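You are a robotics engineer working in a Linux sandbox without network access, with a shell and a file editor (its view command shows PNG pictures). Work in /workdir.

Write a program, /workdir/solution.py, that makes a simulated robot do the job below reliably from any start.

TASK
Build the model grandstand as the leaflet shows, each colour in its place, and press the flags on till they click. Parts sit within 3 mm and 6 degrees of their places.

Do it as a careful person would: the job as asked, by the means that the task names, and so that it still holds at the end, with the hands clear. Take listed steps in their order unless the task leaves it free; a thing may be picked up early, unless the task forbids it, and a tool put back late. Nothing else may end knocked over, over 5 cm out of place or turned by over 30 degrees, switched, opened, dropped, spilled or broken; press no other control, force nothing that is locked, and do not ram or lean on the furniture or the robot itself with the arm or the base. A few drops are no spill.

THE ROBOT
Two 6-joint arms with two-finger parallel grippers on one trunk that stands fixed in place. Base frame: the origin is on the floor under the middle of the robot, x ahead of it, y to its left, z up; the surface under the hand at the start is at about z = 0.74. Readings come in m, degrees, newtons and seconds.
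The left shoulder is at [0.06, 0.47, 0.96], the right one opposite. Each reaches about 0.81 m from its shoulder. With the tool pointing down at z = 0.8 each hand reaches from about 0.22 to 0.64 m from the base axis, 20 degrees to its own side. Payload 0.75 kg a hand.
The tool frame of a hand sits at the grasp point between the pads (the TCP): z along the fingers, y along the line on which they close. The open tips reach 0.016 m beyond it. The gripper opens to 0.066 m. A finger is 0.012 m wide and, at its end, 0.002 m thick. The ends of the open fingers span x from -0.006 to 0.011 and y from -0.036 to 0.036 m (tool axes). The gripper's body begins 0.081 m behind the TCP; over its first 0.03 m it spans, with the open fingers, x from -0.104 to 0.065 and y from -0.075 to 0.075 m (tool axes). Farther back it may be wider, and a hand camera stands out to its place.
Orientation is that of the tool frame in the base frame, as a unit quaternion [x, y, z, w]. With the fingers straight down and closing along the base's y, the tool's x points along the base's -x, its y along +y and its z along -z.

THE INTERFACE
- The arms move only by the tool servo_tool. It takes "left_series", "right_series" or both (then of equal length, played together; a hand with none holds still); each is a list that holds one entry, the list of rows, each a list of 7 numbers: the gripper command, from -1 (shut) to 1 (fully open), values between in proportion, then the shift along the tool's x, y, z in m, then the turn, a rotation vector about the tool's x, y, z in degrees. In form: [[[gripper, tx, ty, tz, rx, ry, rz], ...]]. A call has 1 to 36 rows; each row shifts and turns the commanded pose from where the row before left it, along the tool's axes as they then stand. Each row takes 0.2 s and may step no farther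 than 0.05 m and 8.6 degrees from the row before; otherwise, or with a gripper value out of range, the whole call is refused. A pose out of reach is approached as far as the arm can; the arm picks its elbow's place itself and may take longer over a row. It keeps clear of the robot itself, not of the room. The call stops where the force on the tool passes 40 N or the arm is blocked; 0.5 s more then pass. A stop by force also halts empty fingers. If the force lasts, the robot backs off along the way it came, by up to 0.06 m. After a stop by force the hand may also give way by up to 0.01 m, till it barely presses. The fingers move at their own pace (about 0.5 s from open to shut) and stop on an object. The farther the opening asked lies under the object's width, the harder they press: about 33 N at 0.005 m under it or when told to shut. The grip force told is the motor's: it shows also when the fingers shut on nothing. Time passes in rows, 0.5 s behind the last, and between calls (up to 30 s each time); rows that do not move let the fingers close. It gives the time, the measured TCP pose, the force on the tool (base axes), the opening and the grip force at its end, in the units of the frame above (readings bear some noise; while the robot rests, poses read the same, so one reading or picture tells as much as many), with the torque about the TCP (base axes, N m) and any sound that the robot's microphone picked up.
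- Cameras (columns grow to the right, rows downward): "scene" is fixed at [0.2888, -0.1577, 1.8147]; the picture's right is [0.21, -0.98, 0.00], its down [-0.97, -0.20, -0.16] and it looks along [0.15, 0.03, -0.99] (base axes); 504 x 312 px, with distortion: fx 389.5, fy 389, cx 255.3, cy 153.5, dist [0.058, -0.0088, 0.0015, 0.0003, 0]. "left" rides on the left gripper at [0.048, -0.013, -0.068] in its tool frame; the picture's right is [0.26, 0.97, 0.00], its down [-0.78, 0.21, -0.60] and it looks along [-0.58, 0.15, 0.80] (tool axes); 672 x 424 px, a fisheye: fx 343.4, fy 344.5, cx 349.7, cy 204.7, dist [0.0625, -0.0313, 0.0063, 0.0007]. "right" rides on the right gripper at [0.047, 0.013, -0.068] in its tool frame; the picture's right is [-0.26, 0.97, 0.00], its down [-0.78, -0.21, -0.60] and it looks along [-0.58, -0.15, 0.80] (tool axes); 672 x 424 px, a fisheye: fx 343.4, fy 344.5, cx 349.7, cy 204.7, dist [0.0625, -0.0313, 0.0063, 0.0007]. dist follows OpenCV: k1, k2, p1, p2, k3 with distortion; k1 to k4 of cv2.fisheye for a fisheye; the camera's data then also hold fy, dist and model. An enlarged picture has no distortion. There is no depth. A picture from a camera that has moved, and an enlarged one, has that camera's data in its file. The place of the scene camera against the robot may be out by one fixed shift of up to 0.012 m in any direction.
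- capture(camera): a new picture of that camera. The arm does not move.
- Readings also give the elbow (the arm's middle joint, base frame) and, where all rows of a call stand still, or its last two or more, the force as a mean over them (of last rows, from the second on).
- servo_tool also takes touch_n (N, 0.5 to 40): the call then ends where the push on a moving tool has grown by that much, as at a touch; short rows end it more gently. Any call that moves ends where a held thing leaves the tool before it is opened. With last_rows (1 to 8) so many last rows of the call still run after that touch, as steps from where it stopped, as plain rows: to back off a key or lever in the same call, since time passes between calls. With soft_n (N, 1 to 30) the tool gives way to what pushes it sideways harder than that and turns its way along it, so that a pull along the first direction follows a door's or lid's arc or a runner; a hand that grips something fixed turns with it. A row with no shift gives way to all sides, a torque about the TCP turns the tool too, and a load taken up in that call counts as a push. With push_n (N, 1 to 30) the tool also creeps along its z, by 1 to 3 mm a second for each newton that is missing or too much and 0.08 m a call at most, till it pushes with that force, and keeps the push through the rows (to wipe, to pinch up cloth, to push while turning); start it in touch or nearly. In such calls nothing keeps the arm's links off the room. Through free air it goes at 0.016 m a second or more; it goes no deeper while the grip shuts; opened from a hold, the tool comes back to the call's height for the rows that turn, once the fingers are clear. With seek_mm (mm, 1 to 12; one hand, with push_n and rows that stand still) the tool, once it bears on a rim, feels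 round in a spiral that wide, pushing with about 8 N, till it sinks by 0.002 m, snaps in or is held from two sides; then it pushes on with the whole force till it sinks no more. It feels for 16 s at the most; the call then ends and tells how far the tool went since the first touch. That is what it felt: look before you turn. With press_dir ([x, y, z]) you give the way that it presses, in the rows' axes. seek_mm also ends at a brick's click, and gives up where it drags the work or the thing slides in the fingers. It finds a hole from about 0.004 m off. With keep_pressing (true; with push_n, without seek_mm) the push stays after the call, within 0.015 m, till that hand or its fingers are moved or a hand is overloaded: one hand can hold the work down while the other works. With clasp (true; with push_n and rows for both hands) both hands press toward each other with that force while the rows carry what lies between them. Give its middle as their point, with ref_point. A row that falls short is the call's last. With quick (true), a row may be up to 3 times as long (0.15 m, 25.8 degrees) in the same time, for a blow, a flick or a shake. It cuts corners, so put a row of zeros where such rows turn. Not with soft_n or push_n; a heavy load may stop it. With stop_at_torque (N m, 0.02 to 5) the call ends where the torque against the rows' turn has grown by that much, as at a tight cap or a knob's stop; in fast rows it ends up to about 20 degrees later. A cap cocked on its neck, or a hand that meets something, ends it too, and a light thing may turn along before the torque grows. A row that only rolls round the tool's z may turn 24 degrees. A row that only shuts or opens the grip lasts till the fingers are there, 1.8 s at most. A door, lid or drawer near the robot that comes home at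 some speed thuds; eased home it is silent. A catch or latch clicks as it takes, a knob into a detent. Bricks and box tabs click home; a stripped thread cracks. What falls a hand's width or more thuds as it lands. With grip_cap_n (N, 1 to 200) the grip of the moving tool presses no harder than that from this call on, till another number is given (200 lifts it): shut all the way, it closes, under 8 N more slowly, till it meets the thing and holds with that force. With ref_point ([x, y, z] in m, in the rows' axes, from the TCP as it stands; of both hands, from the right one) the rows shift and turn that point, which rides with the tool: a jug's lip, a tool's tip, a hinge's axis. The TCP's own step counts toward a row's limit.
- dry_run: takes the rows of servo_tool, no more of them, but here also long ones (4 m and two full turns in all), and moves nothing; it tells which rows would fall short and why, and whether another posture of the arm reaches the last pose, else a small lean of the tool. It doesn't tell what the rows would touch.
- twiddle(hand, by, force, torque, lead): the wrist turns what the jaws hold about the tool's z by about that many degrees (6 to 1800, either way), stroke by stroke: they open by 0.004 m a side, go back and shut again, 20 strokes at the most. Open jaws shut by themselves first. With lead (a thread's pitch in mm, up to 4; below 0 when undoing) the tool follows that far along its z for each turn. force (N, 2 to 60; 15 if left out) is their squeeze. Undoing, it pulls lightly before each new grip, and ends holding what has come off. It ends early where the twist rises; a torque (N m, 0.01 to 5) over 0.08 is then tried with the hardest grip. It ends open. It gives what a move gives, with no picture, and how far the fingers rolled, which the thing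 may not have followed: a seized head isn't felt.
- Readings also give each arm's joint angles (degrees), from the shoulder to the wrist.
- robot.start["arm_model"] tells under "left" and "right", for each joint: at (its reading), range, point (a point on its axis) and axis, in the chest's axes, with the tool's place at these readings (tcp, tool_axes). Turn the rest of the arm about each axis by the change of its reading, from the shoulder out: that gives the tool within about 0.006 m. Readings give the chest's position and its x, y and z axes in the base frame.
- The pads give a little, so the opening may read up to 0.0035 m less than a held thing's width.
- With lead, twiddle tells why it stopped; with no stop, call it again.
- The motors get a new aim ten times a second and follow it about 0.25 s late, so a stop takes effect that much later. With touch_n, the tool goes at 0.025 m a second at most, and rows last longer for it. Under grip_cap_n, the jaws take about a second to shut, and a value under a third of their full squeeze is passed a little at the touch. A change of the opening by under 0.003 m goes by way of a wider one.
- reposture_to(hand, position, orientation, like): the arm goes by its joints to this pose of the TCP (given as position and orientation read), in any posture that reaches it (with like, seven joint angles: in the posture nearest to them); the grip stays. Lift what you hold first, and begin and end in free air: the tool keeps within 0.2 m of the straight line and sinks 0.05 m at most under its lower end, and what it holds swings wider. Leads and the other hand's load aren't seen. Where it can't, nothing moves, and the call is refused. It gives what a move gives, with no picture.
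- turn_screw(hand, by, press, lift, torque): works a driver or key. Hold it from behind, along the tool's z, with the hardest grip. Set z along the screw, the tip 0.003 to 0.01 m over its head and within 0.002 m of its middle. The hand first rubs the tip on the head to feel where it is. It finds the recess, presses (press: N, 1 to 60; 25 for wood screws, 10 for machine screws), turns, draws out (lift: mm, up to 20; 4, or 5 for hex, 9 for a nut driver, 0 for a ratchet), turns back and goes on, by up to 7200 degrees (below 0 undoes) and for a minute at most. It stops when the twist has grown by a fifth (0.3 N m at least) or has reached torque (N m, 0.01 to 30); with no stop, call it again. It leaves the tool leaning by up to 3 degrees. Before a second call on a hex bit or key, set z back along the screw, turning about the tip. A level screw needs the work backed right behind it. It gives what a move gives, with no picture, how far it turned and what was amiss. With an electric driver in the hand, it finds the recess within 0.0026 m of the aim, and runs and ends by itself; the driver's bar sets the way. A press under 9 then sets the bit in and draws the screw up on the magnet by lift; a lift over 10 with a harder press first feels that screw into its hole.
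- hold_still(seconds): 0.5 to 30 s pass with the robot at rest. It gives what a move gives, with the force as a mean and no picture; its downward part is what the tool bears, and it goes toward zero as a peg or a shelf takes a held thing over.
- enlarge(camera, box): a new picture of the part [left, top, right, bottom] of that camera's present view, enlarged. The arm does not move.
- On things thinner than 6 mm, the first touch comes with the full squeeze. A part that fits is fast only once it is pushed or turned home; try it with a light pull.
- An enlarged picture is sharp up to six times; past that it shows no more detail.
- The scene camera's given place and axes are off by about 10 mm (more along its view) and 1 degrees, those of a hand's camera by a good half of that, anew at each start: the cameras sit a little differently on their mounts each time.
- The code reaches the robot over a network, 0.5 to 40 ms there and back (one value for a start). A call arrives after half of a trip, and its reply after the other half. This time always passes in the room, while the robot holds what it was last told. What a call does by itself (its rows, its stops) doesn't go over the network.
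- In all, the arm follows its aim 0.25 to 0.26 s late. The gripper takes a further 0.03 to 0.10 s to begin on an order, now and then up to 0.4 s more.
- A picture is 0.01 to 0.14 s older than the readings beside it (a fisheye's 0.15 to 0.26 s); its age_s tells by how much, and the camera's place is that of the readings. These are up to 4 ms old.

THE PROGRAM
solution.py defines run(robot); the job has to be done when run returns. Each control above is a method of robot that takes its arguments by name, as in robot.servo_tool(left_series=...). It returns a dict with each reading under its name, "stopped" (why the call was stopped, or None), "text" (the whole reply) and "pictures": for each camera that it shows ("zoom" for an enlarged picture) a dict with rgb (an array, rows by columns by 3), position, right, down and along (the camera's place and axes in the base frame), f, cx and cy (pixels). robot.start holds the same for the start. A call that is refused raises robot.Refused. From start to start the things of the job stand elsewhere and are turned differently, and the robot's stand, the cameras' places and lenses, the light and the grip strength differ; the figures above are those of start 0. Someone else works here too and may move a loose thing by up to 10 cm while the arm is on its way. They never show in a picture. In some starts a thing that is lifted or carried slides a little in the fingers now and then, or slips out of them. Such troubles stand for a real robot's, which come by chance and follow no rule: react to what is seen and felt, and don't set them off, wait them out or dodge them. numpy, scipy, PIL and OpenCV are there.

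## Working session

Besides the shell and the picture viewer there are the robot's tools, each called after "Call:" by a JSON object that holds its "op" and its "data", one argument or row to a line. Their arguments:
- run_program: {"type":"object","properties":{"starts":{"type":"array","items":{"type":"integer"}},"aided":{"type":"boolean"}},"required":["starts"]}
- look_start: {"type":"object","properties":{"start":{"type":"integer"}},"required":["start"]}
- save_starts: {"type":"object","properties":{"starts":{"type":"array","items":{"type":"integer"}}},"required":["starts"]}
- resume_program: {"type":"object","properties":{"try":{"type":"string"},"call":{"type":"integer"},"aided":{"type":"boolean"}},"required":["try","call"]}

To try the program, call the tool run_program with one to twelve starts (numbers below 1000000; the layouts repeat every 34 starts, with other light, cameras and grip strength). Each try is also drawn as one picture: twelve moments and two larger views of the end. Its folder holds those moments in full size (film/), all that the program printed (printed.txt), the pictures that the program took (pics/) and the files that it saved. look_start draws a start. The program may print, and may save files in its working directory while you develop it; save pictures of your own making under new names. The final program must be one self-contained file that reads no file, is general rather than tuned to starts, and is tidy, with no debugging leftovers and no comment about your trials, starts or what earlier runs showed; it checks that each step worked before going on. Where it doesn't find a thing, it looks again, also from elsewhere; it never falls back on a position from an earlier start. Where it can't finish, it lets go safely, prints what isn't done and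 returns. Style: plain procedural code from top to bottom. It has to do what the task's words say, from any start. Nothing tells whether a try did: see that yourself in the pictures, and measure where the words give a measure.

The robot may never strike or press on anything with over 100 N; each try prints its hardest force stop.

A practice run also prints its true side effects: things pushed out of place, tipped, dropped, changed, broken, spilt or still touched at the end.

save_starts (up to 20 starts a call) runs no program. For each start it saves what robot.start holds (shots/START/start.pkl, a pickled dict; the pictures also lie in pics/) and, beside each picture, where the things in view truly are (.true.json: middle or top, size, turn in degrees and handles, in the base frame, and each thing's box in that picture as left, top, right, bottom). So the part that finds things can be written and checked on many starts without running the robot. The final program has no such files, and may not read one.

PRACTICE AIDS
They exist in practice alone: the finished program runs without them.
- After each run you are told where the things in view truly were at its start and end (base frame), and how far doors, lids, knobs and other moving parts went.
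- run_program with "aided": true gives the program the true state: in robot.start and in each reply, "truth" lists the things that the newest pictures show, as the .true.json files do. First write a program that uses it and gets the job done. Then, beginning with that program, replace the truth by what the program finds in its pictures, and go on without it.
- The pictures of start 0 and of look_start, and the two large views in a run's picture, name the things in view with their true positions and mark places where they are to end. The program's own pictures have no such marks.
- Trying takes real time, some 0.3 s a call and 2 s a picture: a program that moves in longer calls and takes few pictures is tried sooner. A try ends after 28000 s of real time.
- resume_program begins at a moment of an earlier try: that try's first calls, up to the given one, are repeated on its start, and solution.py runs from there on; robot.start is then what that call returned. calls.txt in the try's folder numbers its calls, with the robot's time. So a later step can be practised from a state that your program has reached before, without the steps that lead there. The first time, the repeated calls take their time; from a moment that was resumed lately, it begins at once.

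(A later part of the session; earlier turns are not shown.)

```bash
cd /workdir && cat src/j_job.py
```

```text
# ---------------------------------------------------------------- taking and leaving parts

def about_pad(part, shift_mm, turn_deg):
    """The covariance of a held part's twist, from standard deviations at the pads, in the tool's axes."""
    return spread_about(inv(part["local"]) @ pose(PAD), shift_mm, turn_deg)


def middle_of(part):
    return moved(place(part), part["shape"]["middle"])


def shows_paint(world, pic, part):
    """Whether the part's paint shows where the part is believed to be, as far as that place can be seen."""
    _, camera, blockers = view_of(world, pic, part)
    own = [s for s, paint in zip(part["shape"]["bulk"], part["shape"]["paints"]) if paint == "own"]
    points = moved(place(part), np.concatenate([s["middle"] + k * (s["corners"] - s["middle"]) for s in own for k in (0.3, 0.6)]))
    uv = to_pixels(pic, moved(inv(camera), points))
    uv = uv[in_picture(pic, uv, 2) & ~shaded(blockers, camera[:3, 3], points, 1 * MM)]
    return len(uv) < 5 or (paint_maps(tints(sample(smooth(pic), uv[None])), pic["camera"], [part["paint"]]) > 0).mean() > 0.25


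def inspect(world, arms, part, doubt, point=None, half=None):
    """Measures the kit, the part's support and the part in new pictures by the arms' cameras.
    Gives whether the part is there, or None where too little of its place shows."""
    pics = [take_picture(world, arm, point, half) for arm in arms]
    built = [part["support"]] if part["support"].get("built") else []
    for pic in pics:
        observe_kit(world, pic, *built)
    score = observe(world, part, pics, doubt)
    if score is not None:
        least = 0.5 if part["shape"]["stands"] and not part["shape"]["frail"] else 0.42
        return bool(score > 0.62 or score > least and any(shows_paint(world, pic, part) for pic in pics))


def check_load(world, arms, part, point, half):
    """Measures how the part sits in the fingers, even if it has slid far."""
    for doubt in (about_pad(part, 4, 8), about_pad(part, (7, 1, 7), (6, 25, 6))):
        if part["clicked"] or inspect(world, arms, part, doubt, point, half) is not False:
            return
    need(False, f"the {part['name']} has shifted in the fingers")


def stand_off(world, arm, T):
    """The nearest pose above or behind a tool pose that leaves room for the errors of a long move."""
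    steps = np.array(list(itertools.product((0, 0.015, 0.03), (0, 0.01, 0.02, 0.035, 0.05))))
    Ts = np.array([raised(T @ pose((0, 0, -back)), height) for back, height in steps])
    room = clearance(arm_clouds(arm, Ts, arm["width"], arm["held"]), surroundings(world, arm, arm["held"]))
    return Ts[np.argmax(room.clip(None, 0.014) - steps @ (0.1, 0.05) - (joints_for(arm, Ts)[1] < 0))]


def opening(world, T, grasp, width):
    """How wide the fingers may open round a grasp at the tool pose T: the wider the better, if nothing is near."""
    Ts = np.array([T @ pose((0, 0, -share * grasp["back"])) for share in (0, 0.3, 0.6, 1)])
    near = [s for s in obstacles(world) + [s for arm in world["arms"] if arm["held"] for s in gripper_solids(place(arm["hand"]), arm["width"])]
            if norm(s["middle"] - T[:3, 3]) < s["radius"] + 0.12]
    widths = np.minimum(width + 2 * np.array([GAP, 6 * MM, 8 * MM, 10 * MM]), OPEN)
    room = np.array([clearance(hand_clouds(np.tile(Ts, (4, 1, 1)), widths.repeat(4)), [s]).reshape(4, 4).min(1) for s in near])
    return widths[(room > np.minimum(room[:, :1] - 0.3 * MM, 7 * MM)).all(0)].max()


def let_go(world, arm, T=None):
    """Takes the load off the arm, keeping the pads where the tool pose T puts them, opens the fingers a little
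    and draws them back."""
    part, grasp = arm["held"], arm["grasp"]
    drive(world, arm, place(arm["hand"])[None], False)
    if T is not None:
        settle(world, arm, T, 0.6, 5)
    arm["held"] = None
    if arm["grip"] == -1:
        set_fingers(world, arm, opening(world, place(arm["hand"]), grasp, max(grasp["width"], arm["width"])))
    if part and part["parent"] is arm["hand"]:
        attach(world, part, world["kit"])
    arm["grasp"] = None
    slide(world, arm, place(arm["hand"]) @ pose((0, 0, -grasp["back"])), 0.006)


def draw_out(world, arm, height):
    """Lifts the held part straight up, out of whatever it may stand in."""
    slide(world, arm, raised(place(arm["hand"]), height + 4 * MM), 0.006, False)


def take(world, arm, part, grasp):
    """Grips a part that lies, stands or is held out by the other hand, and brings it clear."""
    other, shape, G = other_arm(world, arm), part["shape"], grasp["G"]
    wide = opening(world, place(part) @ G, grasp, grasp["width"])
    behind, doubt = G @ pose((0, 0, -grasp["back"])), spread_about(pose(shape["middle"]), 3, 4)
    part["tried"], part["lay"] = G, part["lay"] if other["held"] else inv(place(world["kit"])) @ place(part)

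    def expect(condition, trouble):
        if not condition and not other["held"]:
            lose(world, part)
        need(condition, trouble)

    if not other["held"]:
        go_home(world, other)
    if wide > arm["width"] and clearance(hand_clouds(place(arm["hand"])[None], wide), obstacles(world))[0] < 4 * MM:
        go_home(world, arm)
    set_fingers(world, arm, wide)
    travel(world, arm, stand_off(world, arm, place(part) @ behind))
    there = inspect(world, [arm], part, doubt)
    if shape["frail"]:
        there = inspect(world, [arm], part, doubt, middle_of(part), 0.04)
    expect(there is not False, f"the {part['name']} is no longer where it was")
    if "flag" in part["name"]:
        need(not find_cloth(world, take_picture(world, arm, middle_of(part), 0.045), part), f"the {part['name']} stands turned")
    arm["grasp"] = grasp
    slide(world, arm, place(part) @ behind)
    settle(world, arm, place(part) @ behind, 1.5, 4)
    slide(world, arm, place(part) @ G @ pose((0, 0, -1 * MM)), 0.006)
    inspect(world, [arm], part, None, moved(place(arm["hand"]), PAD), 0.045)
    settle(world, arm, place(part) @ G, 0.7, 1.2)
    off = twist_of(inv(G @ pose(PAD)) @ inv(place(part)) @ place(arm["hand"]) @ pose(PAD))
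    need(norm(off[:3]) < 3 * MM, f"the fingers don't get to the {part['name']}")
    set_fingers(world, arm, 0.0)
    expect(0.6 * grasp["narrow"] - 1 * MM < arm["width"] < grasp["width"] + 4 * MM, f"the fingers missed the {part['name']}")
    if arm["width"] + 1.5 * MM < (grasp["width"] + grasp["narrow"]) / 2:
        G = grasp["square"]
    arm["held"] = part
    part["local"] = inv(G @ pose(PAD) @ from_twist(off * (1, 0, 1, 0.5, 1, 0)) @ pose(-PAD))
    assume(world, part, arm["hand"], part["local"], about_pad(part, (1, 0.4, 1), (1.5, 2.5, 1)))
    if other["held"]:
        let_go(world, other)
        go_home(world, other)
    else:
        draw_out(world, arm, lift_of(part))
    check_load(world, [arm], part, middle_of(part), 0.02 + 1.1 * shape["radius"])


def carry(world, arm, T):
    """Takes the held part to a pose, or a little off it where room is scarce."""
    go_home(world, other_arm(world, arm))
    travel(world, arm, stand_off(world, arm, T @ inv(arm["held"]["local"])))
    loosen(world, arm["held"], about_pad(arm["held"], 0.3, 0.5))


def set_down(world, arm, spot):
    """Rests the held part on a clear spot."""
    part = arm["held"]
    local = inv(place(world["kit"])) @ spot
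    carry(world, arm, raised(spot, 20 * MM))
    for height, step in ((5 * MM, 0.005), (-2 * MM, 0.002)):
        inspect(world, [arm], part, about_pad(part, 4, 8))
        slide(world, arm, raised(place(world["kit"]) @ local, height) @ inv(part["local"]), step, height > 0)
    let_go(world, arm)
    assume(world, part, world["kit"], local, spread_about(poses(local[:3, :3].T, part["shape"]["middle"]), (2, 2, 0.5), (1, 1, 2)))


def put_aside(world, arm):
    """Lets the held part go just above the mat, in whatever way brings it lowest."""
    part, kit, solids = arm["held"], place(world["kit"]), obstacles(world, arm["held"])
    R = np.concatenate([about(2, np.arange(0, 360, 45.0)) @ about(1, 180.0 - tilt) @ about(2, roll)
                        for tilt in (0, 30, 55) for roll in (0.0, 90.0, 180.0, 270.0)])
    Ts = (poses(R, moved(kit, MAT_SPOTS[::3])[:, None]) @ pose(-moved(part["local"], part["shape"]["middle"]))).reshape(-1, 4, 4)
    Ts = Ts[joints_for(arm, raised(Ts, 0.03))[1] > 8]
    lowest = np.min([cloud[..., 2].min(1) - pad for cloud, pad in arm_clouds(arm, Ts, arm["width"], part)], 0)
    heights = kit[2, 3] + (MAT + 3) * MM - lowest
    Ts = raised(Ts, heights)
    room = clearance(arm_clouds(arm, Ts, OPEN, part), standing(world, solids))
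    T = Ts[np.argmin(heights - room + (joints_for(arm, Ts)[1] < 3) + 0.01 * Ts[:, 2, 2])]
    carry(world, arm, raised(T, 20 * MM) @ part["local"])
    slide(world, arm, T, 0.004, False)
    let_go(world, arm)
    lose(world, part)


# ---------------------------------------------------------------- putting parts in

def off_goal(part, goal):
    """By how much each of the part's feet lies off its place, and by how many degrees it is turned."""
    feet, T = part["shape"]["feet"], inv(place(part["support"])) @ place(part)
    return moved(T, feet) - moved(goal, feet), norm(turn_of(inv(goal) @ T))


def sits_right(part, goal):
    """Whether a part is down in its place."""
    off, turn = off_goal(part, goal)
    return np.abs(off[:, 2]).max() < 1.9 * MM and np.linalg.norm(off, axis=1).max() < 2.6 * MM and turn < 5


def confirm(world, arms, part, goal):
    """Whether a part sits in its place, as the arms' cameras see it or else from other sides."""
    shape, sights = part["shape"], []
    for _ in range(3):
        if sights or not arms:
            assume(world, part, part["support"], goal, SNUG)
            points = moved(place(part), shape["skin"][thinned(np.arange(len(shape["skin"])), 30)[0]])
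            arms = [arm for arm in world["arms"] if go_and_see(world, arm, points, 0.14 + shape["radius"], (35, 20, 55), [], sights)]
        loosen(world, part, spread(1, 1.5))
        there = inspect(world, arms, part, spread(3, 6), middle_of(part), 0.03 + 0.8 * shape["radius"])
        if there and sits_right(part, goal):
            return True
        sights += [unit(middle_of(part) - place(arm["camera"])[:3, 3]) for arm in arms]
    attach(world, part, world["kit"])
    if not there or np.linalg.norm(off_goal(part, goal)[0], axis=1).max() > 2.6 * MM:
        lose(world, part)
    return False


def put_in(world, arm, spot):
    """Lines the held part up over a place, with the other camera looking on from the side, and puts it in.
    While it doesn't enter, it is known to stand on the rim. A loose fit that sticks well inside is left to drop.
    A part that shows far aside is drawn out before it is moved across."""
    part, helper = arm["held"], other_arm(world, arm)
    shape, sink, support = part["shape"], part["shape"]["sink"], part["support"]
    goal = inv(place(support)) @ spot
    for_good = miss(goal, part["goal"], np.zeros((1, 3))) < 1 * MM

    def over(height, aside=(0, 0)):
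        return place(support) @ pose((*aside, height)) @ goal

    def lower(*stops, step=0.0015, free=False):
        Ts = [place(arm["hand"])] + [within_reach(arm, over(*stop) @ inv(part["local"]), over(*stop)[:3, 3]) for stop in stops]
        drive(world, arm, np.concatenate([line(A, B, step) for A, B in zip(Ts, Ts[1:])]), free)
        if not free:
            loosen(world, arm["hand"], spread(0.7, 0.2))
            loosen(world, part, about_pad(part, 0.5, 1))
            loosen(world, world["plate"], CREEP)

    def measure():
        check_load(world, watchers, part, moved(over(sink), (0, 0, 0.008)), 0.03 + 0.8 * shape["radius"])
        return off_goal(part, goal)

    def astray():
        return norm(off_goal(part, goal)[0][:, :2].mean(0)) > 5 * MM

    def enters():
        lower((sink + 11 * MM, (-2 * MM, 0)), step=0.005, free=True)
        lower((sink + 7 * MM, (-2 * MM, 0)), (sink + 3.5 * MM,), free=True)
        off, turn = measure()
        if np.abs(off[:, :2]).max() > 1.2 * MM or turn > 2.5:
            lower((sink + 2.5 * MM,), free=True)
        aside = np.zeros(2)
        for depth in np.array([4.5, 5.5, 6, 6.5]) * MM:
            lower((sink + 0.5 * MM, aside), (sink - depth, aside))
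            off, turn = measure()
            if astray():
                break
            if off[:, 2].max() < sink - 2.6 * MM and turn < 6:
                return True
            aside = np.clip(aside - 0.6 * off[:, :2].mean(0), -2 * MM, 2 * MM)
            to_rim = sink - 0.2 * MM - off[:, 2]
            foot = np.abs(to_rim).argmin()
            if to_rim.min() * to_rim.max() > 0 and -3.5 * MM < to_rim[foot] < depth - 3.2 * MM:
                learn_height(world, part, shape["feet"][foot], to_rim[foot])
        return False

    def goes_home():
        height = off_goal(part, goal)[0][:, 2].max()
        for press in np.array([2, 4, 7, 10, 13] if part["clicks"] else [2, 4, 6]) * MM:
            lower((-press,), step=0.002)
            before, height = height, measure()[0][:, 2].max()
            if astray():
                return False
            if part["clicked"] if part["clicks"] else height < 0.8 * MM or before - 0.5 * MM < height < sink / 2:
                return True
        return height < sink / 2

    def draws_plate_near():
        aim, world["pull"] = np.array([-world["pull"], 0]), 0.0
        lower((0, aim), step=0.002)
        lower((0, 2 * aim - off_goal(part, goal)[0][:, :2].mean(0)), step=0.002)
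        support["local"] = support["local"] @ pose((*off_goal(part, goal)[0][:, :2].mean(0), 0))
        loosen(world, support, spread((4, 2, 0), (0, 0, 2)))
        measure()
        return not astray() and goes_home()

    carry(world, arm, over(lift_of(part)))
    points = np.concatenate([moved(over(height), shape["feet"]) for height in (sink + 1 * MM, sink + 12 * MM)])
    lowered = [s for T in (over(sink), over(0), over(0, (-world["pull"], 0))) for s in arm_solids(world, arm, T @ inv(part["local"]))]
    across = [unit(points.mean(0) - moved(over(sink) @ inv(part["local"]), arm["camera"]["local"][:3, 3]))]
    across += [spot[:3, 1]] * shape["panel"]
    watchers = [arm] + [helper] * go_and_see(world, helper, points, 0.14 + 0.8 * shape["radius"], (30, 20, 42, 55), lowered, across)
    check_load(world, watchers, part, middle_of(part), 0.02 + 1.1 * shape["radius"])
    for last in (False, True):
        if enters() and goes_home() and (not (for_good and world["pull"]) or draws_plate_near()) or part["clicked"]:
            break
        draw_out(world, arm, sink)
        need(not last, f"the {part['name']} doesn't go in")
        measure()
    upright = over(off_goal(part, goal)[0][:, 2].mean()) @ inv(part["local"])
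    let_go(world, arm, upright if shape["hold"][0, 2] > 0.05 else None)
    need(confirm(world, watchers, part, goal) or part["clicked"], f"the {part['name']} doesn't sit right")
    part.update(known=True, built=for_good)
    assume(world, part, support, part["goal"] if for_good else goal, SNUG)


def review(world):
    """Looks over what shows of the model from the front; a part that no longer sits in its place is to be built again."""
    roofed = world["parts"][-1]["support"]["built"]
    built = [part for part in world["parts"] if part["built"] and not part["clicked"] and not (roofed and part["name"] == "wall")]
    points = moved(place(world["plate"]), np.array(list(itertools.product((-50, -20, 20), (-100, -40, 40, 100), (25, 70)))) * MM)
    arms = [arm for arm in world["arms"] if go_and_see(world, arm, points, 0.26, (25, 15, 35) if roofed else (50, 35, 65))]
    pics = [take_picture(world, arm, points.mean(0), 0.14) for arm in arms]
    for pic in pics:
        observe_kit(world, pic)
    scores = [observe(world, part, pics, spread(3, 6)) for part in built]
    for part, score in zip(built, scores):
        if score is not None and (score < 0.45 or not sits_right(part, part["goal"])):
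            part["built"] = confirm(world, [], part, part["goal"])


# ---------------------------------------------------------------- the job

def swap(part, twin):
    """Lets two equal parts change roles."""
    for key in ("local", "parent", "slot", "known", "hints", "lay", "tried", "failed"):
        part[key], twin[key] = twin[key], part[key]


def first_plan(world, part, kinds):
    """The plan for a part. Unless it is in a hand or on the plate, an equal one takes its turn if that is much easier."""
    if not part["known"]:
        find_again(world, part)
    step = plan(world, part, 7, kinds)
    if "build" in kinds and part["parent"] is world["kit"] and ground(world, moved(part["local"], part["shape"]["middle"])) < -5 * MM:
        for twin in world["parts"]:
            equal = twin is not part and twin["shape"] is part["shape"] and twin["paint"] == part["paint"]
            if equal and twin["known"] and not twin["built"] and step["cost"] > 9:
                swap(part, twin)
                other = plan(world, part, 7, kinds)
                if other["cost"] < step["cost"] - 2:
                    step = other
                else:
                    swap(part, twin)
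    return step


def in_the_way(world, part):
    """A loose part that keeps the hands from another and can be laid aside, with the plan for that."""
    def without(parts, *gone):
        return [each for each in parts if all(each is not one for one in gone)]

    def helps(gone):
        return np.isfinite(plan(dict(world, parts=without(world["parts"], *gone)), part, 7)["cost"])

    near = sorted((each for each in without(world["parts"], part) if each["known"] and not each["built"]),
                  key=lambda each: np.linalg.norm(moved(place(each), each["shape"]["skin"]) - middle_of(part), axis=1).min())[:5]
    if helps(gone := near):
        for each in near[::-1]:
            gone = without(gone, each) if helps(without(gone, each)) else gone
        steps = [plan(world, each, 0, ["rest"]) for each in gone]
        if steps and np.isfinite([step["cost"] for step in steps]).all():
            return gone[0], steps[0]
    lose(world, part)
    part["steps"] += 3
    need(False, f"no hand can bring the {part['name']} to its place")


def next_step(world, part, kinds=KINDS):
    """Does what comes next to get the part into its place."""
    for arm in world["arms"]:
        if arm["held"] and (arm["held"] is not part or sum(G is arm["grasp"]["G"] for G in part["failed"]) > 1):
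            put_aside(world, arm)
    step = first_plan(world, part, kinds)
    if np.isinf(step["cost"]) and part["parent"] is world["kit"]:
        (part, step), kinds = in_the_way(world, part), ["rest"]
    need(np.isfinite(step["cost"]), f"no hand can move the {part['name']} on")
    arm = step["arm"]
    if not arm["held"]:
        take(world, arm, part, step["grasp"])
        anew = plan(world, part, 12 if step["kind"] == "build" else 0, kinds)
        if np.isfinite(anew["cost"]):
            step = anew
        need(step is anew or miss(part["local"], inv(step["grasp"]["G"]), part["shape"]["corners"]) < 4 * MM,
             f"the {part['name']} sits badly in the fingers")
    if step["kind"] == "hand":
        carry(world, arm, step["spot"])
        take(world, step["taker"], part, step["regrasp"])
    elif step["kind"] == "rest":
        set_down(world, arm, step["spot"])
    else:
        put_in(world, arm, step["spot"])


def recover(world):
    """After a mishap: notes what the hands have lost, lets go of what hasn't come out of the place where it lay,
    draws the empty hands back and lifts the others."""
    for arm in world["arms"]:
        part, arm["held"] = arm["held"], None
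        if part and arm["width"] > 1 * MM:
            send(world, arm, [], 2)
        if part and part["parent"] is arm["hand"]:
            if arm["width"] > 1 * MM:
                arm["held"] = part
            else:
                lose(world, part)
    for arm in world["arms"]:
        part = arm["held"]
        stuck = part and miss(place(world["kit"]) @ part["lay"], place(part), part["shape"]["corners"]) < part["shape"]["sink"] + 3 * MM
        if arm["grasp"] and (stuck or not part):
            let_go(world, arm)
    for arm in world["arms"]:
        if arm["held"]:
            draw_out(world, arm, arm["held"]["shape"]["sink"])


def attempt(world, action, *arguments):
    """Does an action and, if it goes wrong, says so and gets the hands free. Gives whether it went well."""
    for round_number in range(3):
        try:
            if round_number:
                recover(world)
            else:
                action(world, *arguments)
            return round_number == 0
        except Exception as trouble:
            print(trouble)
    return False


def next_part(world):
    """The first part, in the leaflet's order, that can be built now. One that has failed often waits for the rest."""
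    ready = [part for part in world["parts"] if not part["built"] and part["steps"] < 16 and all(each["built"] for each in part["after"])]
    return min(ready, key=lambda part: part["steps"] // 8, default=None)


def try_step(world, action, part):
    """Attempts a step with a part. A grasp that ended badly is noted, so that another is tried."""
    went_well = attempt(world, action, part)
    if not went_well:
        part["failed"].append(part["tried"])
    return went_well


def bring_out(world, part):
    """Moves a loose part to a clear spot if the model would shut it in."""
    if not part["known"]:
        find_again(world, part)
    if part["parent"] is not world["kit"] or shut_in(world, part):
        next_step(world, part, ["rest"])


def prepare(world):
    """Brings out the small parts that the model would shut in. A base plate that lies at the very end of the
    arms' reach is drawn nearer by a frame in its middle slot; that frame then goes on to the left slot."""
    left, middle = world["parts"][:2]
    world["pull"] = 0.036 * (place(world["plate"])[0, 3] > 0.545)
    for part in [part for part in world["parts"] if part["shape"]["frail"] and part["known"]]:
        for _ in range(3):
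            if try_step(world, bring_out, part):
                break
    for _ in range(6):
        if world["pull"]:
            try_step(world, next_step, middle)
    if middle["built"]:
        swap(left, middle)
    middle["built"], world["pull"] = False, 0.0


def build(world):
    """Builds part after part. The model is looked over before the roof goes on, and at the end."""
    roof = world["parts"][-1]["support"]
    while part := next_part(world):
        part["steps"] += 1
        try_step(world, next_step, part)
        if part["built"] and any(next_part(world) is each for each in (roof, None)):
            attempt(world, review)


def run(robot):
    world = make_world(robot)
    if attempt(world, get_bearings) or attempt(world, get_bearings):
        attempt(world, survey, world["parts"])
        prepare(world)
        build(world)
    for arm in world["arms"]:
        if arm["held"]:
            attempt(world, put_aside, arm)
    for arm in world["arms"]:
        attempt(world, go_home, arm)
    for part in world["parts"]:
        if not part["built"] or part["clicks"] and not part["clicked"]:
            print(f"not done: the {part['name']} " + ("didn't click" if part["built"] else "is not in its place"))
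```

```bash
cd /workdir && cat src/g_move.py src/c_arm.py
```

```text
# ---------------------------------------------------------------- moving

JITTER = np.array([0.07, 0.15, 0.2, 0.12, 0.15, 0.12])
CLOSE_ENOUGH = np.array([0.03, 0.05, 0.05, 0.08, 0.08, 0.1])


def line(A, B, step):
    """Poses from A (left out) to B, at most a step apart."""
    shift, turn = B[:3, 3] - A[:3, 3], turn_of(inv(A) @ B)
    count = int(max(norm(shift), norm(turn) * 0.0057) / step) + 1
    return np.array([pose(shift * k / count) @ A @ pose(turn=turn * k / count) for k in range(1, count + 1)])


def send(world, arm, commands, still):
    """Plays the commanded poses, in steps rounded as the robot rounds them, and then some rows of rest."""
    rows = []
    for target in commands:
        for T in line(arm["command"], target, 0.047):
            step = inv(arm["command"]) @ T
            shift, turn = step[:3, 3].round(4), turn_of(step).round(2)
            rows.append([arm["grip"], *shift.tolist(), *turn.tolist()])
            arm["command"] = arm["command"] @ pose(shift, turn)
    rows += [[arm["grip"], 0, 0, 0, 0, 0, 0]] * still
    for first in range(0, len(rows), 36):
        reply = world["robot"].servo_tool(**{arm["name"] + "_series": [rows[first:first + 36]]})
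        for each in world["arms"]:
            note(world, each, reply)
        if reply["stopped"]:
            arm["command"] = arm["reading"]
        if arm["held"] and arm["held"]["clicks"] and re.search("snap|click", reply["text"].partition("heard")[2]):
            arm["held"]["clicked"] = True
        need(not reply["stopped"], f"the {arm['name']} arm was stopped: {reply['stopped']}")
        need(all(each["width"] > 1 * MM for each in world["arms"] if each["held"]), "a part has slipped from the fingers")
    return reply


def drive(world, arm, Ts, free=True):
    """Moves the tool through poses, with commands that make up for the arm's weight and friction.
    A move through free air also corrects each joint's trim and friction, by a Kalman filter of its own."""
    path, start, way, commands = readings_for(arm, Ts), arm["joints"], np.zeros(6), []
    at = start
    arm["lag doubt"] += np.diag([0.003, 0.0007]) ** 2 * min(np.abs(path[-1] - at).max(), 40) ** 2
    for q in path:
        moves = np.abs(q - at) > CLOSE_ENOUGH
        way, at = np.where(moves, np.sign(q - at), way), np.where(moves, q, at)
        commands.append(forward(arm, q + droop(arm, q) + arm["lag"][:, 0] + arm["lag"][:, 1] * way)[0])
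    reply = send(world, arm, commands, 2)
    if free:
        went = np.where(way, way, np.sign(arm["joints"] - start) * (np.abs(arm["joints"] - start) > 0.2))
        h = np.c_[np.abs(went), went]
        Ph = np.einsum("jab,jb->ja", arm["lag doubt"], h)
        gain = Ph / (np.sum(Ph * h, 1) + JITTER ** 2)[:, None]
        short = path[-1] - arm["joints"] - arm["lag"][:, 1] * (went - way)
        arm["lag"] = arm["lag"] + gain * np.clip(short, -0.6, 0.6)[:, None]
        arm["lag doubt"] = arm["lag doubt"] - gain[:, :, None] * Ph[:, None]
    return reply


def miss(A, B, points):
    """How far, at most, the points lie apart under two poses."""
    return np.linalg.norm(moved(A, points) - moved(B, points), axis=1).max()


def settle(world, arm, T, across, along):
    """Corrects the tool's pose till its pads lie where the pose T puts them, within so many mm across and along
    the fingers. A small miss across them is made up by the wrist alone, which moves more finely than the arm."""
    wrist = pose((0, 0, -arm["stem"]))
    for leniency in np.linspace(1, 2, 8):
        now = place(arm["hand"])
        off = moved(inv(now) @ T, PAD) - PAD
        if abs(off[2]) > leniency * along * MM or norm(off[:2]) > 5 * MM:
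            drive(world, arm, T[None], not arm["held"])
        elif norm(off[:2]) > leniency * across * MM:
            turn = np.degrees(np.cross(UP, off)) / (arm["stem"] + PAD[2])
            drive(world, arm, (now @ wrist @ pose(turn=turn) @ inv(wrist))[None], not arm["held"])
        else:
            break


def slide(world, arm, T, step=0.008, free=True):
    """Moves the tool along a straight line."""
    return drive(world, arm, line(place(arm["hand"]), T, step), free)


def set_fingers(world, arm, width):
    grip = float(np.clip(2 * width / OPEN - 1, -1, 1))
    if abs(grip - arm["grip"]) > 0.01:
        arm["grip"] = grip
        send(world, arm, [], 1)


def travel(world, arm, T):
    """Takes the tool to a pose along a free way; the other arm makes room if need be."""
    way, other = route(world, arm, T, 100), other_arm(world, arm)
    if way is None and miss(place(other["hand"]), home(other), PAD[None]) > 0.03:
        aside = route(world, other, home(other), 300)
        need(aside is not None, "the arms are in each other's way")
        drive(world, other, aside)
    if way is None:
        way = route(world, arm, T, 400)
    need(way is not None, f"the {arm['name']} arm has no free way")
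    drive(world, arm, way)


def go_home(world, arm):
    if miss(place(arm["hand"]), home(arm), PAD[None]) > 0.03:
        travel(world, arm, home(arm))


# ---------------------------------------------------------------- the arms

def about(axis, degrees):
    """Rotation matrices about the x, y or z axis (0, 1, 2)."""
    angle = np.radians(degrees)
    R = np.zeros(np.shape(angle) + (3, 3))
    i, j = (axis + 1) % 3, (axis + 2) % 3
    R[..., axis, axis] = 1
    R[..., i, i] = R[..., j, j] = np.cos(angle)
    R[..., j, i], R[..., i, j] = np.sin(angle), -np.sin(angle)
    return R


def poses(rotations, shifts):
    T = np.zeros(np.broadcast_shapes(rotations.shape[:-2], np.shape(shifts)[:-1]) + (4, 4))
    T[..., :3, :3], T[..., :3, 3], T[..., 3, 3] = rotations, shifts, 1
    return T


def tool_reading(reply, name):
    return poses(Rotation.from_quat(reply[name + "_orientation"]).as_matrix(), reply[name + "_position"])


def camera_reading(pic):
    return poses(Rotation.from_matrix(np.c_[pic["right"], pic["down"], pic["along"]]).as_matrix(), pic["position"])


def arm_build(start, name):
    """The lengths and limits of an arm."""
    model = start["arm_model"][name]
    points = np.array(model["point"] + [model["tcp"]])
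    upper = points[3] - points[1]
    outward = np.cross(model["axis"][1], UP)
    return dict(name=name, side=model["axis"][0][2], shoulder=points[1] + start["chest position"],
                upper=norm(upper), bend=np.degrees(np.arctan2(upper @ outward, upper[2])) - model["at"][1],
                fore=norm(points[5] - points[3]), stem=norm(points[7] - points[5]),
                limits=np.delete(model["range"], 2, axis=0))


def forward(arm, q):
    """Tool poses, elbows, wrists and the axes of the four loaded joints, for joint angles."""
    q = np.asarray(q, float) * (arm["side"], 1, 1, arm["side"], 1, arm["side"])
    waist = about(2, q[..., 0])
    fore = waist @ about(1, q[..., 1] + q[..., 2])
    rolled = fore @ about(2, q[..., 3])
    tool = rolled @ about(1, q[..., 4]) @ about(2, q[..., 5])
    elbow = arm["shoulder"] + arm["upper"] * (waist @ about(1, q[..., 1] + arm["bend"]))[..., 2]
    wrist = elbow + arm["fore"] * fore[..., 2]
    axes = waist[..., 1], waist[..., 1], arm["side"] * fore[..., 2], rolled[..., 1]
    return poses(tool, wrist + arm["stem"] * tool[..., 2]), elbow, wrist, axes


def joints_for(arm, T):
    """Joint angles for tool poses, and by how many degrees they keep off the arm's limits."""
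    reach = T[..., :3, 3] - arm["stem"] * T[..., :3, 2] - arm["shoulder"]
    out, far = np.hypot(reach[..., 0], reach[..., 1]), np.linalg.norm(reach, axis=-1)
    a, b = arm["upper"], arm["fore"]
    waist = np.degrees(np.arctan2(reach[..., 1], reach[..., 0]))
    line = np.degrees(np.arctan2(out, reach[..., 2]))
    upper = line - np.degrees(np.arccos(np.clip((a * a + far * far - b * b) / (2 * a * far), -1, 1)))
    fore = line + np.degrees(np.arccos(np.clip((b * b + far * far - a * a) / (2 * b * far), -1, 1)))
    R = np.swapaxes(about(2, waist) @ about(1, fore), -1, -2) @ T[..., :3, :3]
    roll = np.degrees(np.arctan2(R[..., 1, 2], R[..., 0, 2]))
    pitch = np.degrees(np.arccos(np.clip(R[..., 2, 2], -1, 1)))
    spin = np.degrees(np.arctan2(R[..., 2, 1], -R[..., 2, 0]))
    side, lift = arm["side"], upper - arm["bend"]
    q = np.stack([side * waist, lift, fore - lift, side * roll, pitch, side * spin], -1)
    room = np.minimum(q - arm["limits"][:, 0], arm["limits"][:, 1] - q).min(-1) - 4
    return q, np.minimum.reduce([room, fore - upper - 14, pitch - 12, 110 - np.abs(roll), (out - 0.15) * 200])


def joint_errors(arm, q, errors):
    """By how much the joints truly stand off their readings: an offset, and a sag under the arm's weight."""
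    T, elbow, wrist, axes = forward(arm, q)
    levers = (wrist - arm["shoulder"]) / 0.4, (wrist - elbow) / 0.3, T[..., :3, 2], T[..., :3, 2]
    sag = np.zeros(np.shape(q))
    sag[..., 1:5] = errors[9:] * np.stack([np.cross(lever, axis)[..., 2] for lever, axis in zip(levers, axes)], -1)
    return errors[3:9] + sag


def true_tool(arm, errors):
    """Where the tool truly is, if the arm has these errors: a shift of its root (3), offsets (6) and sags (4)."""
    return pose(errors[:3]) @ forward(arm, arm["joints"] + joint_errors(arm, arm["joints"], errors))[0]


def readings_for(arm, T):
    """The joint readings at which the tool truly has the poses T."""
    q = joints_for(arm, pose(-arm["errors"][:3]) @ T @ inv(arm["hand"]["local"]))[0]
    return q - joint_errors(arm, q - joint_errors(arm, q, arm["errors"]), arm["errors"])


def within_reach(arm, T, pivot):
    """The tool pose, tilted about a point by as little as keeps the arm off its full stretch."""
    wrist = moved(T, (0, 0, -arm["stem"]))
    axis = unit(np.cross(wrist - pivot, arm["shoulder"] - wrist))
    Ts = np.array([pose(pivot, angle * axis) @ pose(-pivot) @ T for angle in np.arange(0, 15, 0.2)])
    q = readings_for(arm, Ts)
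    return Ts[np.argmax(np.minimum(arm["limits"][1, 1] - 2 - q[:, 1], q[:, 2] - arm["bend"] - 13).clip(None, 0))]


def droop(arm, q):
    """How far the commands must lie off the joints to bear the arm's weight."""
    out = np.zeros(np.shape(q))
    out[..., 1] = -1.2 * np.sin(np.radians(q[..., 1] + arm["bend"]))
    out[..., 2] = -0.5 * np.sin(np.radians(q[..., 1] + q[..., 2]))
    return out
```

```bash
cd /workdir && cat src/d_parts.py src/f_room.py
```

```text
# ---------------------------------------------------------------- the gripper (mm, tool axes)

PAD = np.array([3.2, 0, 12]) * MM
GAP = 4 * MM
OPEN = 66 * MM


@functools.cache
def gripper():
    """The shut gripper in pieces: each with its solid, the side to which it opens and the step of its skin."""
    pieces = []
    for side in (-1, 1):
        sections = [(z, xs, side * np.array(ys)) for z, xs, ys in (
            (16, (-1.7, 8.2), (0, 1.8)), (-2, (-8.2, 11.9), (1.7, 9.7)),
            (-38, (-21, 19), (5.2, 25.5)), (-75, (-27, 19.5), (8, 28.5)))]
        pieces += [(loft(*sections[k:k + 2]), side, step) for k, step in enumerate((4, 9, 14))]
        pieces.append((solid([(20 + 8.8 * np.cos(a), side * y, -50 + 8.8 * np.sin(a))
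                              for a in np.arange(6) * np.pi / 3 for y in (6, 26)]), side, 14))
    body = (box((-34, 27), (-77, 77), (-100, -73)), box((27, 62), (-28, 28), (-115, -70)),
            box((-105, -34), (-30, 30), (-145, -81)), box((-38, 38), (-42, 42), (-240, -100)))
    return pieces + [(piece, 0, step) for piece, step in zip(body, (22, 22, 24, 34))]


@functools.cache
def gripper_skin():
    """For each piece of the shut gripper: points on it, the side to which it opens and the room that it needs."""
    return [(skin_of(piece, step * MM), side, (0.4 * step - 1.2) * MM) for piece, side, step in gripper()]


def finger_tips(width):
    """The outline of the finger tips, by which a camera finds its place on the hand."""
    half = width / 2 / MM
    model = make_model([loft((16, (-1.7, 8.2), side * (half + np.array([0, 1.8]))),
                             (-20, (-14.5, 15.4), side * (half + np.array([3.5, 17.6])))) for side in (-1, 1)])
    keep = model["at"][:, 2] > -16 * MM
    model = {key: value if key == "solids" else value[keep] for key, value in model.items()}
    return dict(model, crease=np.zeros(keep.sum(), bool), black=True)


# ---------------------------------------------------------------- the kit (mm; x to the back, y to the left)

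TABLE_TOP = 0.74
MAT, TABLE = -17.7, -23.7
SLOTS = (-80, 0, 80)
CORNERS = ((53, 113), (-53, 113), (53, -113), (-53, -113))
FRAME_STANDS = ((75, -180), (75, -232), (75, -284))
POST_STANDS = ((45, -345), (100, -345), (45, -397), (100, -397))
WALL_STAND = (-20, -290)
BOARD_STANDS = ((-82, -355), (-82, -220))
SINK = 12


def kit_shape():
    """The mat with the stands of the parts; the origin is where the middle of the base plate's top is at first."""
    stands = [(at, 45.3, 9.4, 7.4) for at in FRAME_STANDS] + [(at, 11.3, 11.3, 13.5) for at in POST_STANDS]
    stands += [(WALL_STAND, 8.3, 103.5, 19.5)] + [(at, 8.4, 52.4, 7.4) for at in BOARD_STANDS]
    solids = [box((-193, 133), (-428, 428), (TABLE, MAT - 0.15))]
    solids += [column(*at, [(z, half_x, half_y) for z in (MAT, MAT + height)]) for at, half_x, half_y, height in stands]
    pegs = [column(-145, y, [(MAT, 4, 4), (MAT + 9, 4, 4)]) for y in (-324, -384)]
    return dict(make_model(solids), bulk=solids + pegs, paints=["mat"] + ["wood"] * len(solids[1:] + pegs))


def plate_shape():
    solids = [box((-66, 66), (-126, 126), (MAT, 0))]
    marks = [edge for y in SLOTS for edge in rim(0, y, 0, 39.2, 3.2)] + rim(53, 0, 0, 2.2, 97.2)
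    marks += [edge for y in (-51, 51) for edge in rim(-53, y, 0, 2.2, 46.2)]
    marks += [edge for x, y in CORNERS for edge in rim(x, y, 0, 5.2, 5.2)]
    return dict(make_model(solids, marks), bulk=solids, paints=["white"])


def room_solids():
    """The table and the wall at its right end, around the kit's origin."""
    return [box((-225, 480), (-600, 600), (TABLE - 40, TABLE)), box((-900, 900), (-800, -603), (-100, 900))]


def leaflet_shape():
    """The sheet, with x up its face, and the dark picture in its corner; its bulk takes in its stand."""
    return dict(make_model([box((0, 297), (-210, 210), (-3, 0))], 3 * rim(45, -125.5, 0, 34, 66.5)),
                bulk=[box((-10, 305), (-218, 218), (-130, 8))], paints=["any"])


def rests_of(solids, middle):
    """The poses in which a body can lie on the plane z = 0, with its middle over the origin."""
    weight = np.average([s["middle"] for s in solids], 0, [ConvexHull(s["corners"]).volume for s in solids])
    hull, rests = ConvexHull(np.concatenate([s["corners"] for s in solids])), []
    heights = -hull.equations @ np.r_[weight, 1]
    for k in np.argsort(heights):
        down = hull.equations[k, :3]
        stable = (hull.equations @ np.r_[weight + heights[k] * down, 1]).max() < 0.02 * MM
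        if stable and heights[k] < 3 * heights.min() + 3 * MM and all(down @ T[2, :3] > -0.9 for T in rests):
            R = Rotation.align_vectors([-UP], [down])[0].as_matrix()
            rests.append(poses(R, np.r_[-(R @ middle)[:2], -hull.equations[k, 3]]))
    return rests


def part_shape(solids, marks, bulk, pinches, hold, sink, turns=(0,), stands=False):
    """A part: its edges; its bulk, as solids with their paints; its pinches, as (xs, ys, zs, axis that the
    fingers close along, turn about z, cost); the best place to hold it with the distances that matter; how deep
    it sinks into its place; the turns about z that leave it the same; and whether it stands by itself."""
    shape = dict(make_model(solids, marks), bulk=[s for s, _ in bulk], paints=[paint for _, paint in bulk],
                 pinches=pinches, hold=np.array(hold) * MM, sink=sink * MM, turns=turns, stands=stands)
    corners = np.concatenate([s["corners"] for s in shape["bulk"]])
    middle = (corners.min(0) + corners.max(0)) / 2
    radius = np.linalg.norm(corners - middle, axis=1).max()
    skin = np.concatenate([skin_of(s, 3 * MM + radius / 12) for s in shape["bulk"]])
    return dict(shape, corners=corners, middle=middle, radius=radius, frail=radius < 0.04, panel=len(solids) == 1, skin=skin,
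                rests=rests_of(shape["bulk"], middle), feet=corners[corners[:, 2] < 0.1 * MM], scatter=scattered(shape["bulk"], 160),
                levers=np.linalg.norm(np.cross((corners - middle)[:, None], np.eye(3)), axis=-1).max(0))


def panel_shape(half_length, height):
    faces = (-2, 2), (-half_length, half_length)
    panel = column(0, 0, [(0, 1, half_length - 1), (1.7, 2, half_length), (height, 2, half_length)])
    pinches = [(*faces, (SINK + 2, height), 0, 0, 0)] + [((-6, 6), faces[1], (0, height), 2, 0, 3)] * (height < 55)
    return part_shape([panel], [], [(box(*faces, (0, height)), "own")], pinches, ((0, 0, height - 12), (50, 40, 25)), SINK)


def frame_shape():
    steps = ((-39, 28), (-13, 45), (13, 62))
    solids = [column(0, 0, [(0, 37.8, 1.8), (1.7, 39, 3), (28, 39, 3)]),
              box((-13, 39), (-3, 3), (28, 45)), box((13, 39), (-3, 3), (45, 62))]
    solids += [column(x + 13, 0, [(z, 4, 3), (z + 4.6, 4, 3), (z + 7, 2.4, 1.4)]) for x, z in steps]
    bulk = [(box((x, x + 26), (-3, 3), (0, z)), "own") for x, z in steps]
    bulk += [(box((x + 9, x + 17), (-3, 3), (z, z + 7)), "own") for x, z in steps]
    pinches = [((x, 39), (-3, 3), (SINK + 2, z), 1, 0, 0) for x, z in steps]
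    pinches += [((x + 7, x + 19), (-6.5, 6.5), (0, z + 7), 2, 0, 4) for x, z in steps[:2]]
    pinches += [((-13, 39), (-6.5, 6.5), (28, 45), 0, 0, 4), ((13, 39), (-6.5, 6.5), (45, 62), 0, 0, 4)]
    return part_shape(solids, [], bulk, pinches, ((0, 0, 28), (25, 25, 25)), SINK)


def row_shape(peg):
    plank = (-12, 12), (-100, 100), (0, 9)
    solids = [box(*plank), column(0, peg, [(9, 2.5, 2.5), (14.2, 2.5, 2.5), (16, 1.3, 1.3)])]
    solids += [pebble((8.9, 11.9), (y - 9, y + 9), (7.7, 19), 1) for y in range(-90, 100, 20)]
    marks = [edge for y in SLOTS for edge in rim(0, y, 9, 4.45, 3.45) + rim(0, y, 0, 4.45, 3.45, -UP)]
    bulk = [(box(*plank), "own"), (box((9, 12), (-99, 99), (9, 19)), "own"),
            (box((-2.5, 2.5), (peg - 2.5, peg + 2.5), (9, 16)), "own")]
    return part_shape(solids, marks, bulk, [((-12, 12), (-72, 72), (2.5, 13), 0, 0, 0)], ((0, 0, 6.5), (50, 35, 3)), 7, stands=True)


def figure_shape():
    hips, torso = ((-6, 6), (-6.9, 6.9), (0, 8.3)), ((-4.5, 5.5), (-7.5, 7.5), (7.6, 21.1))
    head = [(24.5 + 4.2 * np.sin(a), 4.2 * np.cos(a)) for a in np.radians((-60, -20, 15, 50, 80))]
    solids = [pebble(*hips, 1.3), pebble(*torso, 2.4), lathe(0, 0, head, 12), box((-6.4, -2), (-2.9, 2.9), (25.4, 26.1))]
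    for side in (-1, 1):
        solids.append(pebble((-12, -4), (0.6 * side, 6.5 * side), (0.2, 5.6), 1.8))
        solids.append(rounded([(0, 6.4 * side, 18), (-7, 5 * side, 7.6)], 1.9))
    bulk = [(box(*hips), "navy"), (box((-12, -6), (-6.5, 6.5), (0, 5.6)), "navy"), (box(*torso), "own"),
            (lathe(0, 0, [(21.1, 3), (24.3, 4), (27.8, 2.5)], 6), "own")]
    pinches = [(*torso, 1, 0, 0), (*torso, 0, 0, 0.5), (*hips, 1, 0, 0.5)]
    pinches += [((-4, 4), (-8.2, 8.2), torso[2], 1, turn, 3 + abs(turn) / 20) for turn in (-45, -30, -15, 15, 30, 45)]
    return part_shape(solids, [], bulk, pinches, ((0.5, 0, 13.5), (8, 8, 8)), 7, stands=True)


def post_shape():
    solids = [column(0, 0, [(0, 3.8, 3.8), (1.8, 5, 5), (112, 5, 5)]),
              column(0, 0, [(112, 3, 3), (116.5, 3, 3), (121, 1.15, 1.15)])]
    shaft = (-5, 5), (-5, 5), (30, 112)
    bulk = [(box((-5, 5), (-5, 5), (0, 112)), "own"), (box((-3, 3), (-3, 3), (112, 121)), "own")]
    pinches = [(*shaft, 0, 0, 0), (*shaft, 1, 0, 0)]
    return part_shape(solids, [], bulk, pinches, ((0, 0, 85), (5, 5, 60)), SINK, (0, 90, 180, 270))


def roof_shape():
    plate, sign = box((-63, 63), (-124, 124), (0, 4)), ((-8, 8), (-48, 48), (4, 26))
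    pins = [lathe(0, y, [(4, 2.5), (11.3, 2.5), (13.1, 1.3)], 12) for y in (-81, 81)]
    marks = [edge for x, y in CORNERS for edge in rim(x, y, 4, 3.5, 3.5) + rim(x, y, 0, 3.5, 3.5, -UP)]
    bulk = [(plate, "own"), (box(*sign), "white")] + [(column(0, y, [(4, 2.5, 2.5), (13, 2.5, 2.5)]), "own") for y in (-81, 81)]
    return part_shape([plate, box(*sign)] + pins, marks, bulk, [(*sign, 0, 0, 0)], ((0, 0, 12), (20, 20, 15)), 9, (0, 180), True)


def flag_shape():
    cloth = box((-0.6, 0.6), (-25.6, -1.6), (37, 53))
    solids = [lathe(0, 0, [(0, 6.5), (12.9, 6.5)], 16), lathe(0, 0, [(12.9, 1.65), (54, 1.65)], 8), cloth]
    bulk = [(column(0, 0, [(0, 6.4, 6.4), (13, 6.4, 6.4)]), "own"), (box((-1.5, 1.5), (-1.5, 1.5), (13, 54)), "own"), (cloth, "own")]
    pinches = [((-6.5, 6.5), (-6.5, 6.5), (0, 13), 0, turn, 0) for turn in (0, 90)]
    return part_shape(solids, [], bulk, pinches, ((0, 0, 7), (4, 4, 6)), 9, stands=True)


# ---------------------------------------------------------------- room to move

FAR = 0.04
SIGHT = about(0, 19.0)


def hand_clouds(Ts, width):
    """Points on the gripper at many poses, piece by piece, each with the room that it needs."""
    shift = Ts[:, None, :3, 1] * np.reshape(width, (-1, 1, 1)) / 2
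    return [(swept(Ts, points) + side * shift, pad) for points, side, pad in gripper_skin()]


def arm_clouds(arm, Ts, width, load=None):
    """The same with the forearm, and with the part that the hand carries."""
    _, elbow, wrist, _ = forward(arm, joints_for(arm, Ts)[0])
    clouds = hand_clouds(Ts, width) + [(np.linspace(elbow, wrist, 7, axis=1), 0.05)]
    return clouds + ([(swept(Ts @ load["local"], load["shape"]["skin"]), 0.0)] if load else [])


def clearance(clouds, solids):
    """For each pose, the least distance between its points and the solids."""
    least = np.full(len(clouds[0][0]), FAR)
    low, high = np.array([s["corners"].min(0) for s in solids]), np.array([s["corners"].max(0) for s in solids])
    for cloud, pad in clouds:
        gaps = np.maximum(low - cloud.max(1)[:, None], cloud.min(1)[:, None] - high).max(-1) - pad
        for k in np.flatnonzero((gaps < least[:, None]).any(0)):
            near = (gaps[:, k] < least) & (least > -5 * MM)
            least[near] = np.minimum(least[near], -depth_in(solids[k], cloud[near]).max(1) - pad)
    return least


def surroundings(world, arm, *without):
    """The obstacles and the other arm."""
    other = other_arm(world, arm)
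    return obstacles(world, *without) + arm_solids(world, other, place(other["hand"]))


def aimed(position, yaw=0.0, tilt=0.0):
    """The tool pointing down, tilted away from the robot and then turned."""
    return poses(about(2, yaw) @ about(1, 180.0 - tilt), position)


def home(arm):
    return aimed((0.27, np.copysign(0.40, arm["shoulder"][1]), 1.03))


def way_through(arm, stops):
    """Tool poses in small steps of the joints through the stops, and the length of each step."""
    q = joints_for(arm, np.array(stops))[0]
    steps = [q[:1]] + [np.linspace(a, b, int(np.abs(b - a).max() / 1.5) + 3)[1:] for a, b in zip(q, q[1:])]
    Ts = forward(arm, np.concatenate(steps))[0]
    reach = 0.07 + (2 * arm["held"]["shape"]["radius"] if arm["held"] else 0)
    shifts = np.linalg.norm(np.diff(Ts[:, :3, 3], axis=0), axis=1)
    turns = Rotation.from_matrix(np.swapaxes(Ts[:-1, :3, :3], 1, 2) @ Ts[1:, :3, :3]).magnitude()
    return Ts, np.maximum(shifts + reach * turns, 0.26 * turns)


def quickest(arm, ways, solids):
    """The quickest free one of the ways, at a speed that suits the room along it, as one pose for each row."""
    best, least = None, np.inf
    for Ts, lengths in sorted((way_through(arm, stops) for stops in ways), key=lambda way: way[1].sum()):
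        if lengths.sum() / 0.03 > 0.8 * least:
            break
        room = clearance(arm_clouds(arm, Ts, arm["width"], arm["held"]), solids)
        travelled = np.r_[0, np.cumsum(lengths)]
        wanted = np.minimum(room[0] + 0.15 * travelled, room[-1] + 0.15 * (travelled[-1] - travelled)) - 2 * MM
        rows = np.r_[0, np.cumsum(lengths / np.clip(0.8 * np.minimum(room[1:], room[:-1]), 0.005, 0.03))]
        cost = rows[-1] + 15 * max(0, (np.minimum(wanted, 0.015) - room).max() / MM)
        if (room > np.minimum(wanted, 0.007)).all() and cost < least:
            least, count = cost, int(rows[-1]) + 1
            at = np.interp(np.r_[1:count, count - 0.3, count] / count * rows[-1], rows, np.arange(len(rows)))
            q = joints_for(arm, Ts)[0]
            best = forward(arm, np.transpose([np.interp(at, np.arange(len(q)), joint) for joint in q.T]))[0]
    return best


def route(world, arm, goal, detours=0):
    """A free way to a tool pose, or None. Where the plain ways are blocked, so many random detours are tried."""
    start, solids = place(arm["hand"]), surroundings(world, arm, arm["held"])

    def lifted(T, height, inward):
        return pose(height * (UP + inward * unit((arm["shoulder"] - T[:3, 3]) * (1, 1, 0)))) @ T

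    def reachable(options):
        return [stops for stops in options if all(joints_for(arm, T)[1] > -2 for T in stops)]

    def detour():
        a, b = joints_for(arm, np.array([start, goal]))[0]
        T = forward(arm, a + RANDOM.uniform(size=6) * (b - a) + RANDOM.normal(size=6) * (10, 8, 8, 15, 15, 20))[0]
        return [lifted(T, RANDOM.uniform(0.03, 0.2), RANDOM.uniform(-0.3, 0.7))]

    firsts, lasts = (reachable([[]] + [[lifted(T, *lift)] for lift in ((0.04, 0), (0.09, 0), (0.09, 0.6), (0.17, 0.4))]
                               + [[T @ pose((0, 0, -0.05)), lifted(T @ pose((0, 0, -0.05)), 0.06, 0.3)]]) for T in (start, goal))
    way = quickest(arm, [[start, *first, *middle, *last[::-1], goal]
                         for first in firsts for middle in ([], [home(arm)]) for last in lasts], solids)
    if way is None and detours:
        way = quickest(arm, [[start, *firsts[RANDOM.integers(len(firsts))], *middle, *lasts[RANDOM.integers(len(lasts))][::-1], goal]
                             for middle in reachable([detour() for _ in range(detours)])], solids)
    return way


def viewpoints(world, arm, points, distance, slopes, solids, across=()):
    """Tool poses from which the arm's camera sees the points past its open fingers, with their costs, best first.
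    Slopes are the heights of view to choose from, the best one first; `across` holds lines of sight to differ from."""
    middle, whole, mount = points.mean(0), world["robot"].start["pictures"][arm["name"]], arm["camera"]["local"]
    far, slope, bearing, roll = np.meshgrid(distance * np.array([1, 1.25, 1.6, 2.1]), slopes, np.arange(0, 360, 15.0),
                                            np.arange(0, 360, 20.0), indexing="ij")
    R = about(2, bearing) @ about(1, 90.0 + slope) @ about(2, roll)
    cameras = poses(R @ SIGHT.T, middle - far[..., None] * R[..., 2]).reshape(-1, 4, 4)
    Ts = cameras @ inv(mount)
    q, room = joints_for(arm, Ts)
    cost = (2 * np.log(far / distance) + ((slope - slopes[0]) / 40) ** 2).ravel()
    cost += np.exp(-room / 5) + np.abs(q - arm["joints"]).max(1) / 250
    ids = np.flatnonzero(room > 2)
    eyes, which = np.unique(cameras[ids, :3, 3].round(6), axis=0, return_inverse=True)
    free = np.array([~shaded(solids, eye, points + 3 * MM * unit(eye - points)) for eye in eyes]).reshape(-1, len(points))[which]
    P = (points - cameras[ids, None, :3, 3]) @ cameras[ids, :3, :3]
    free &= in_picture(whole, to_pixels(whole, P), 10)
    free &= ~shaded(gripper_solids(inv(mount), OPEN, 2 * MM)[:8], np.zeros(3), P.reshape(-1, 3)).reshape(free.shape)
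    cost[ids] -= 3 * np.log(free.mean(1) + 0.02)
    sights = unit(middle - cameras[ids, :3, 3])
    for sight in across:
        cost[ids] += 2 * (sights @ sight) ** 6 + 0.5 * (sights @ sight) ** 2
    ids = ids[np.argsort(cost[ids])[:400]]
    room = clearance(arm_clouds(arm, Ts[ids], OPEN), solids)
    cost[ids] += 40 * (FAR - room)
    ids = ids[room > 0.02]
    ids = ids[np.argsort(cost[ids])]
    return Ts[ids], cost[ids]
```

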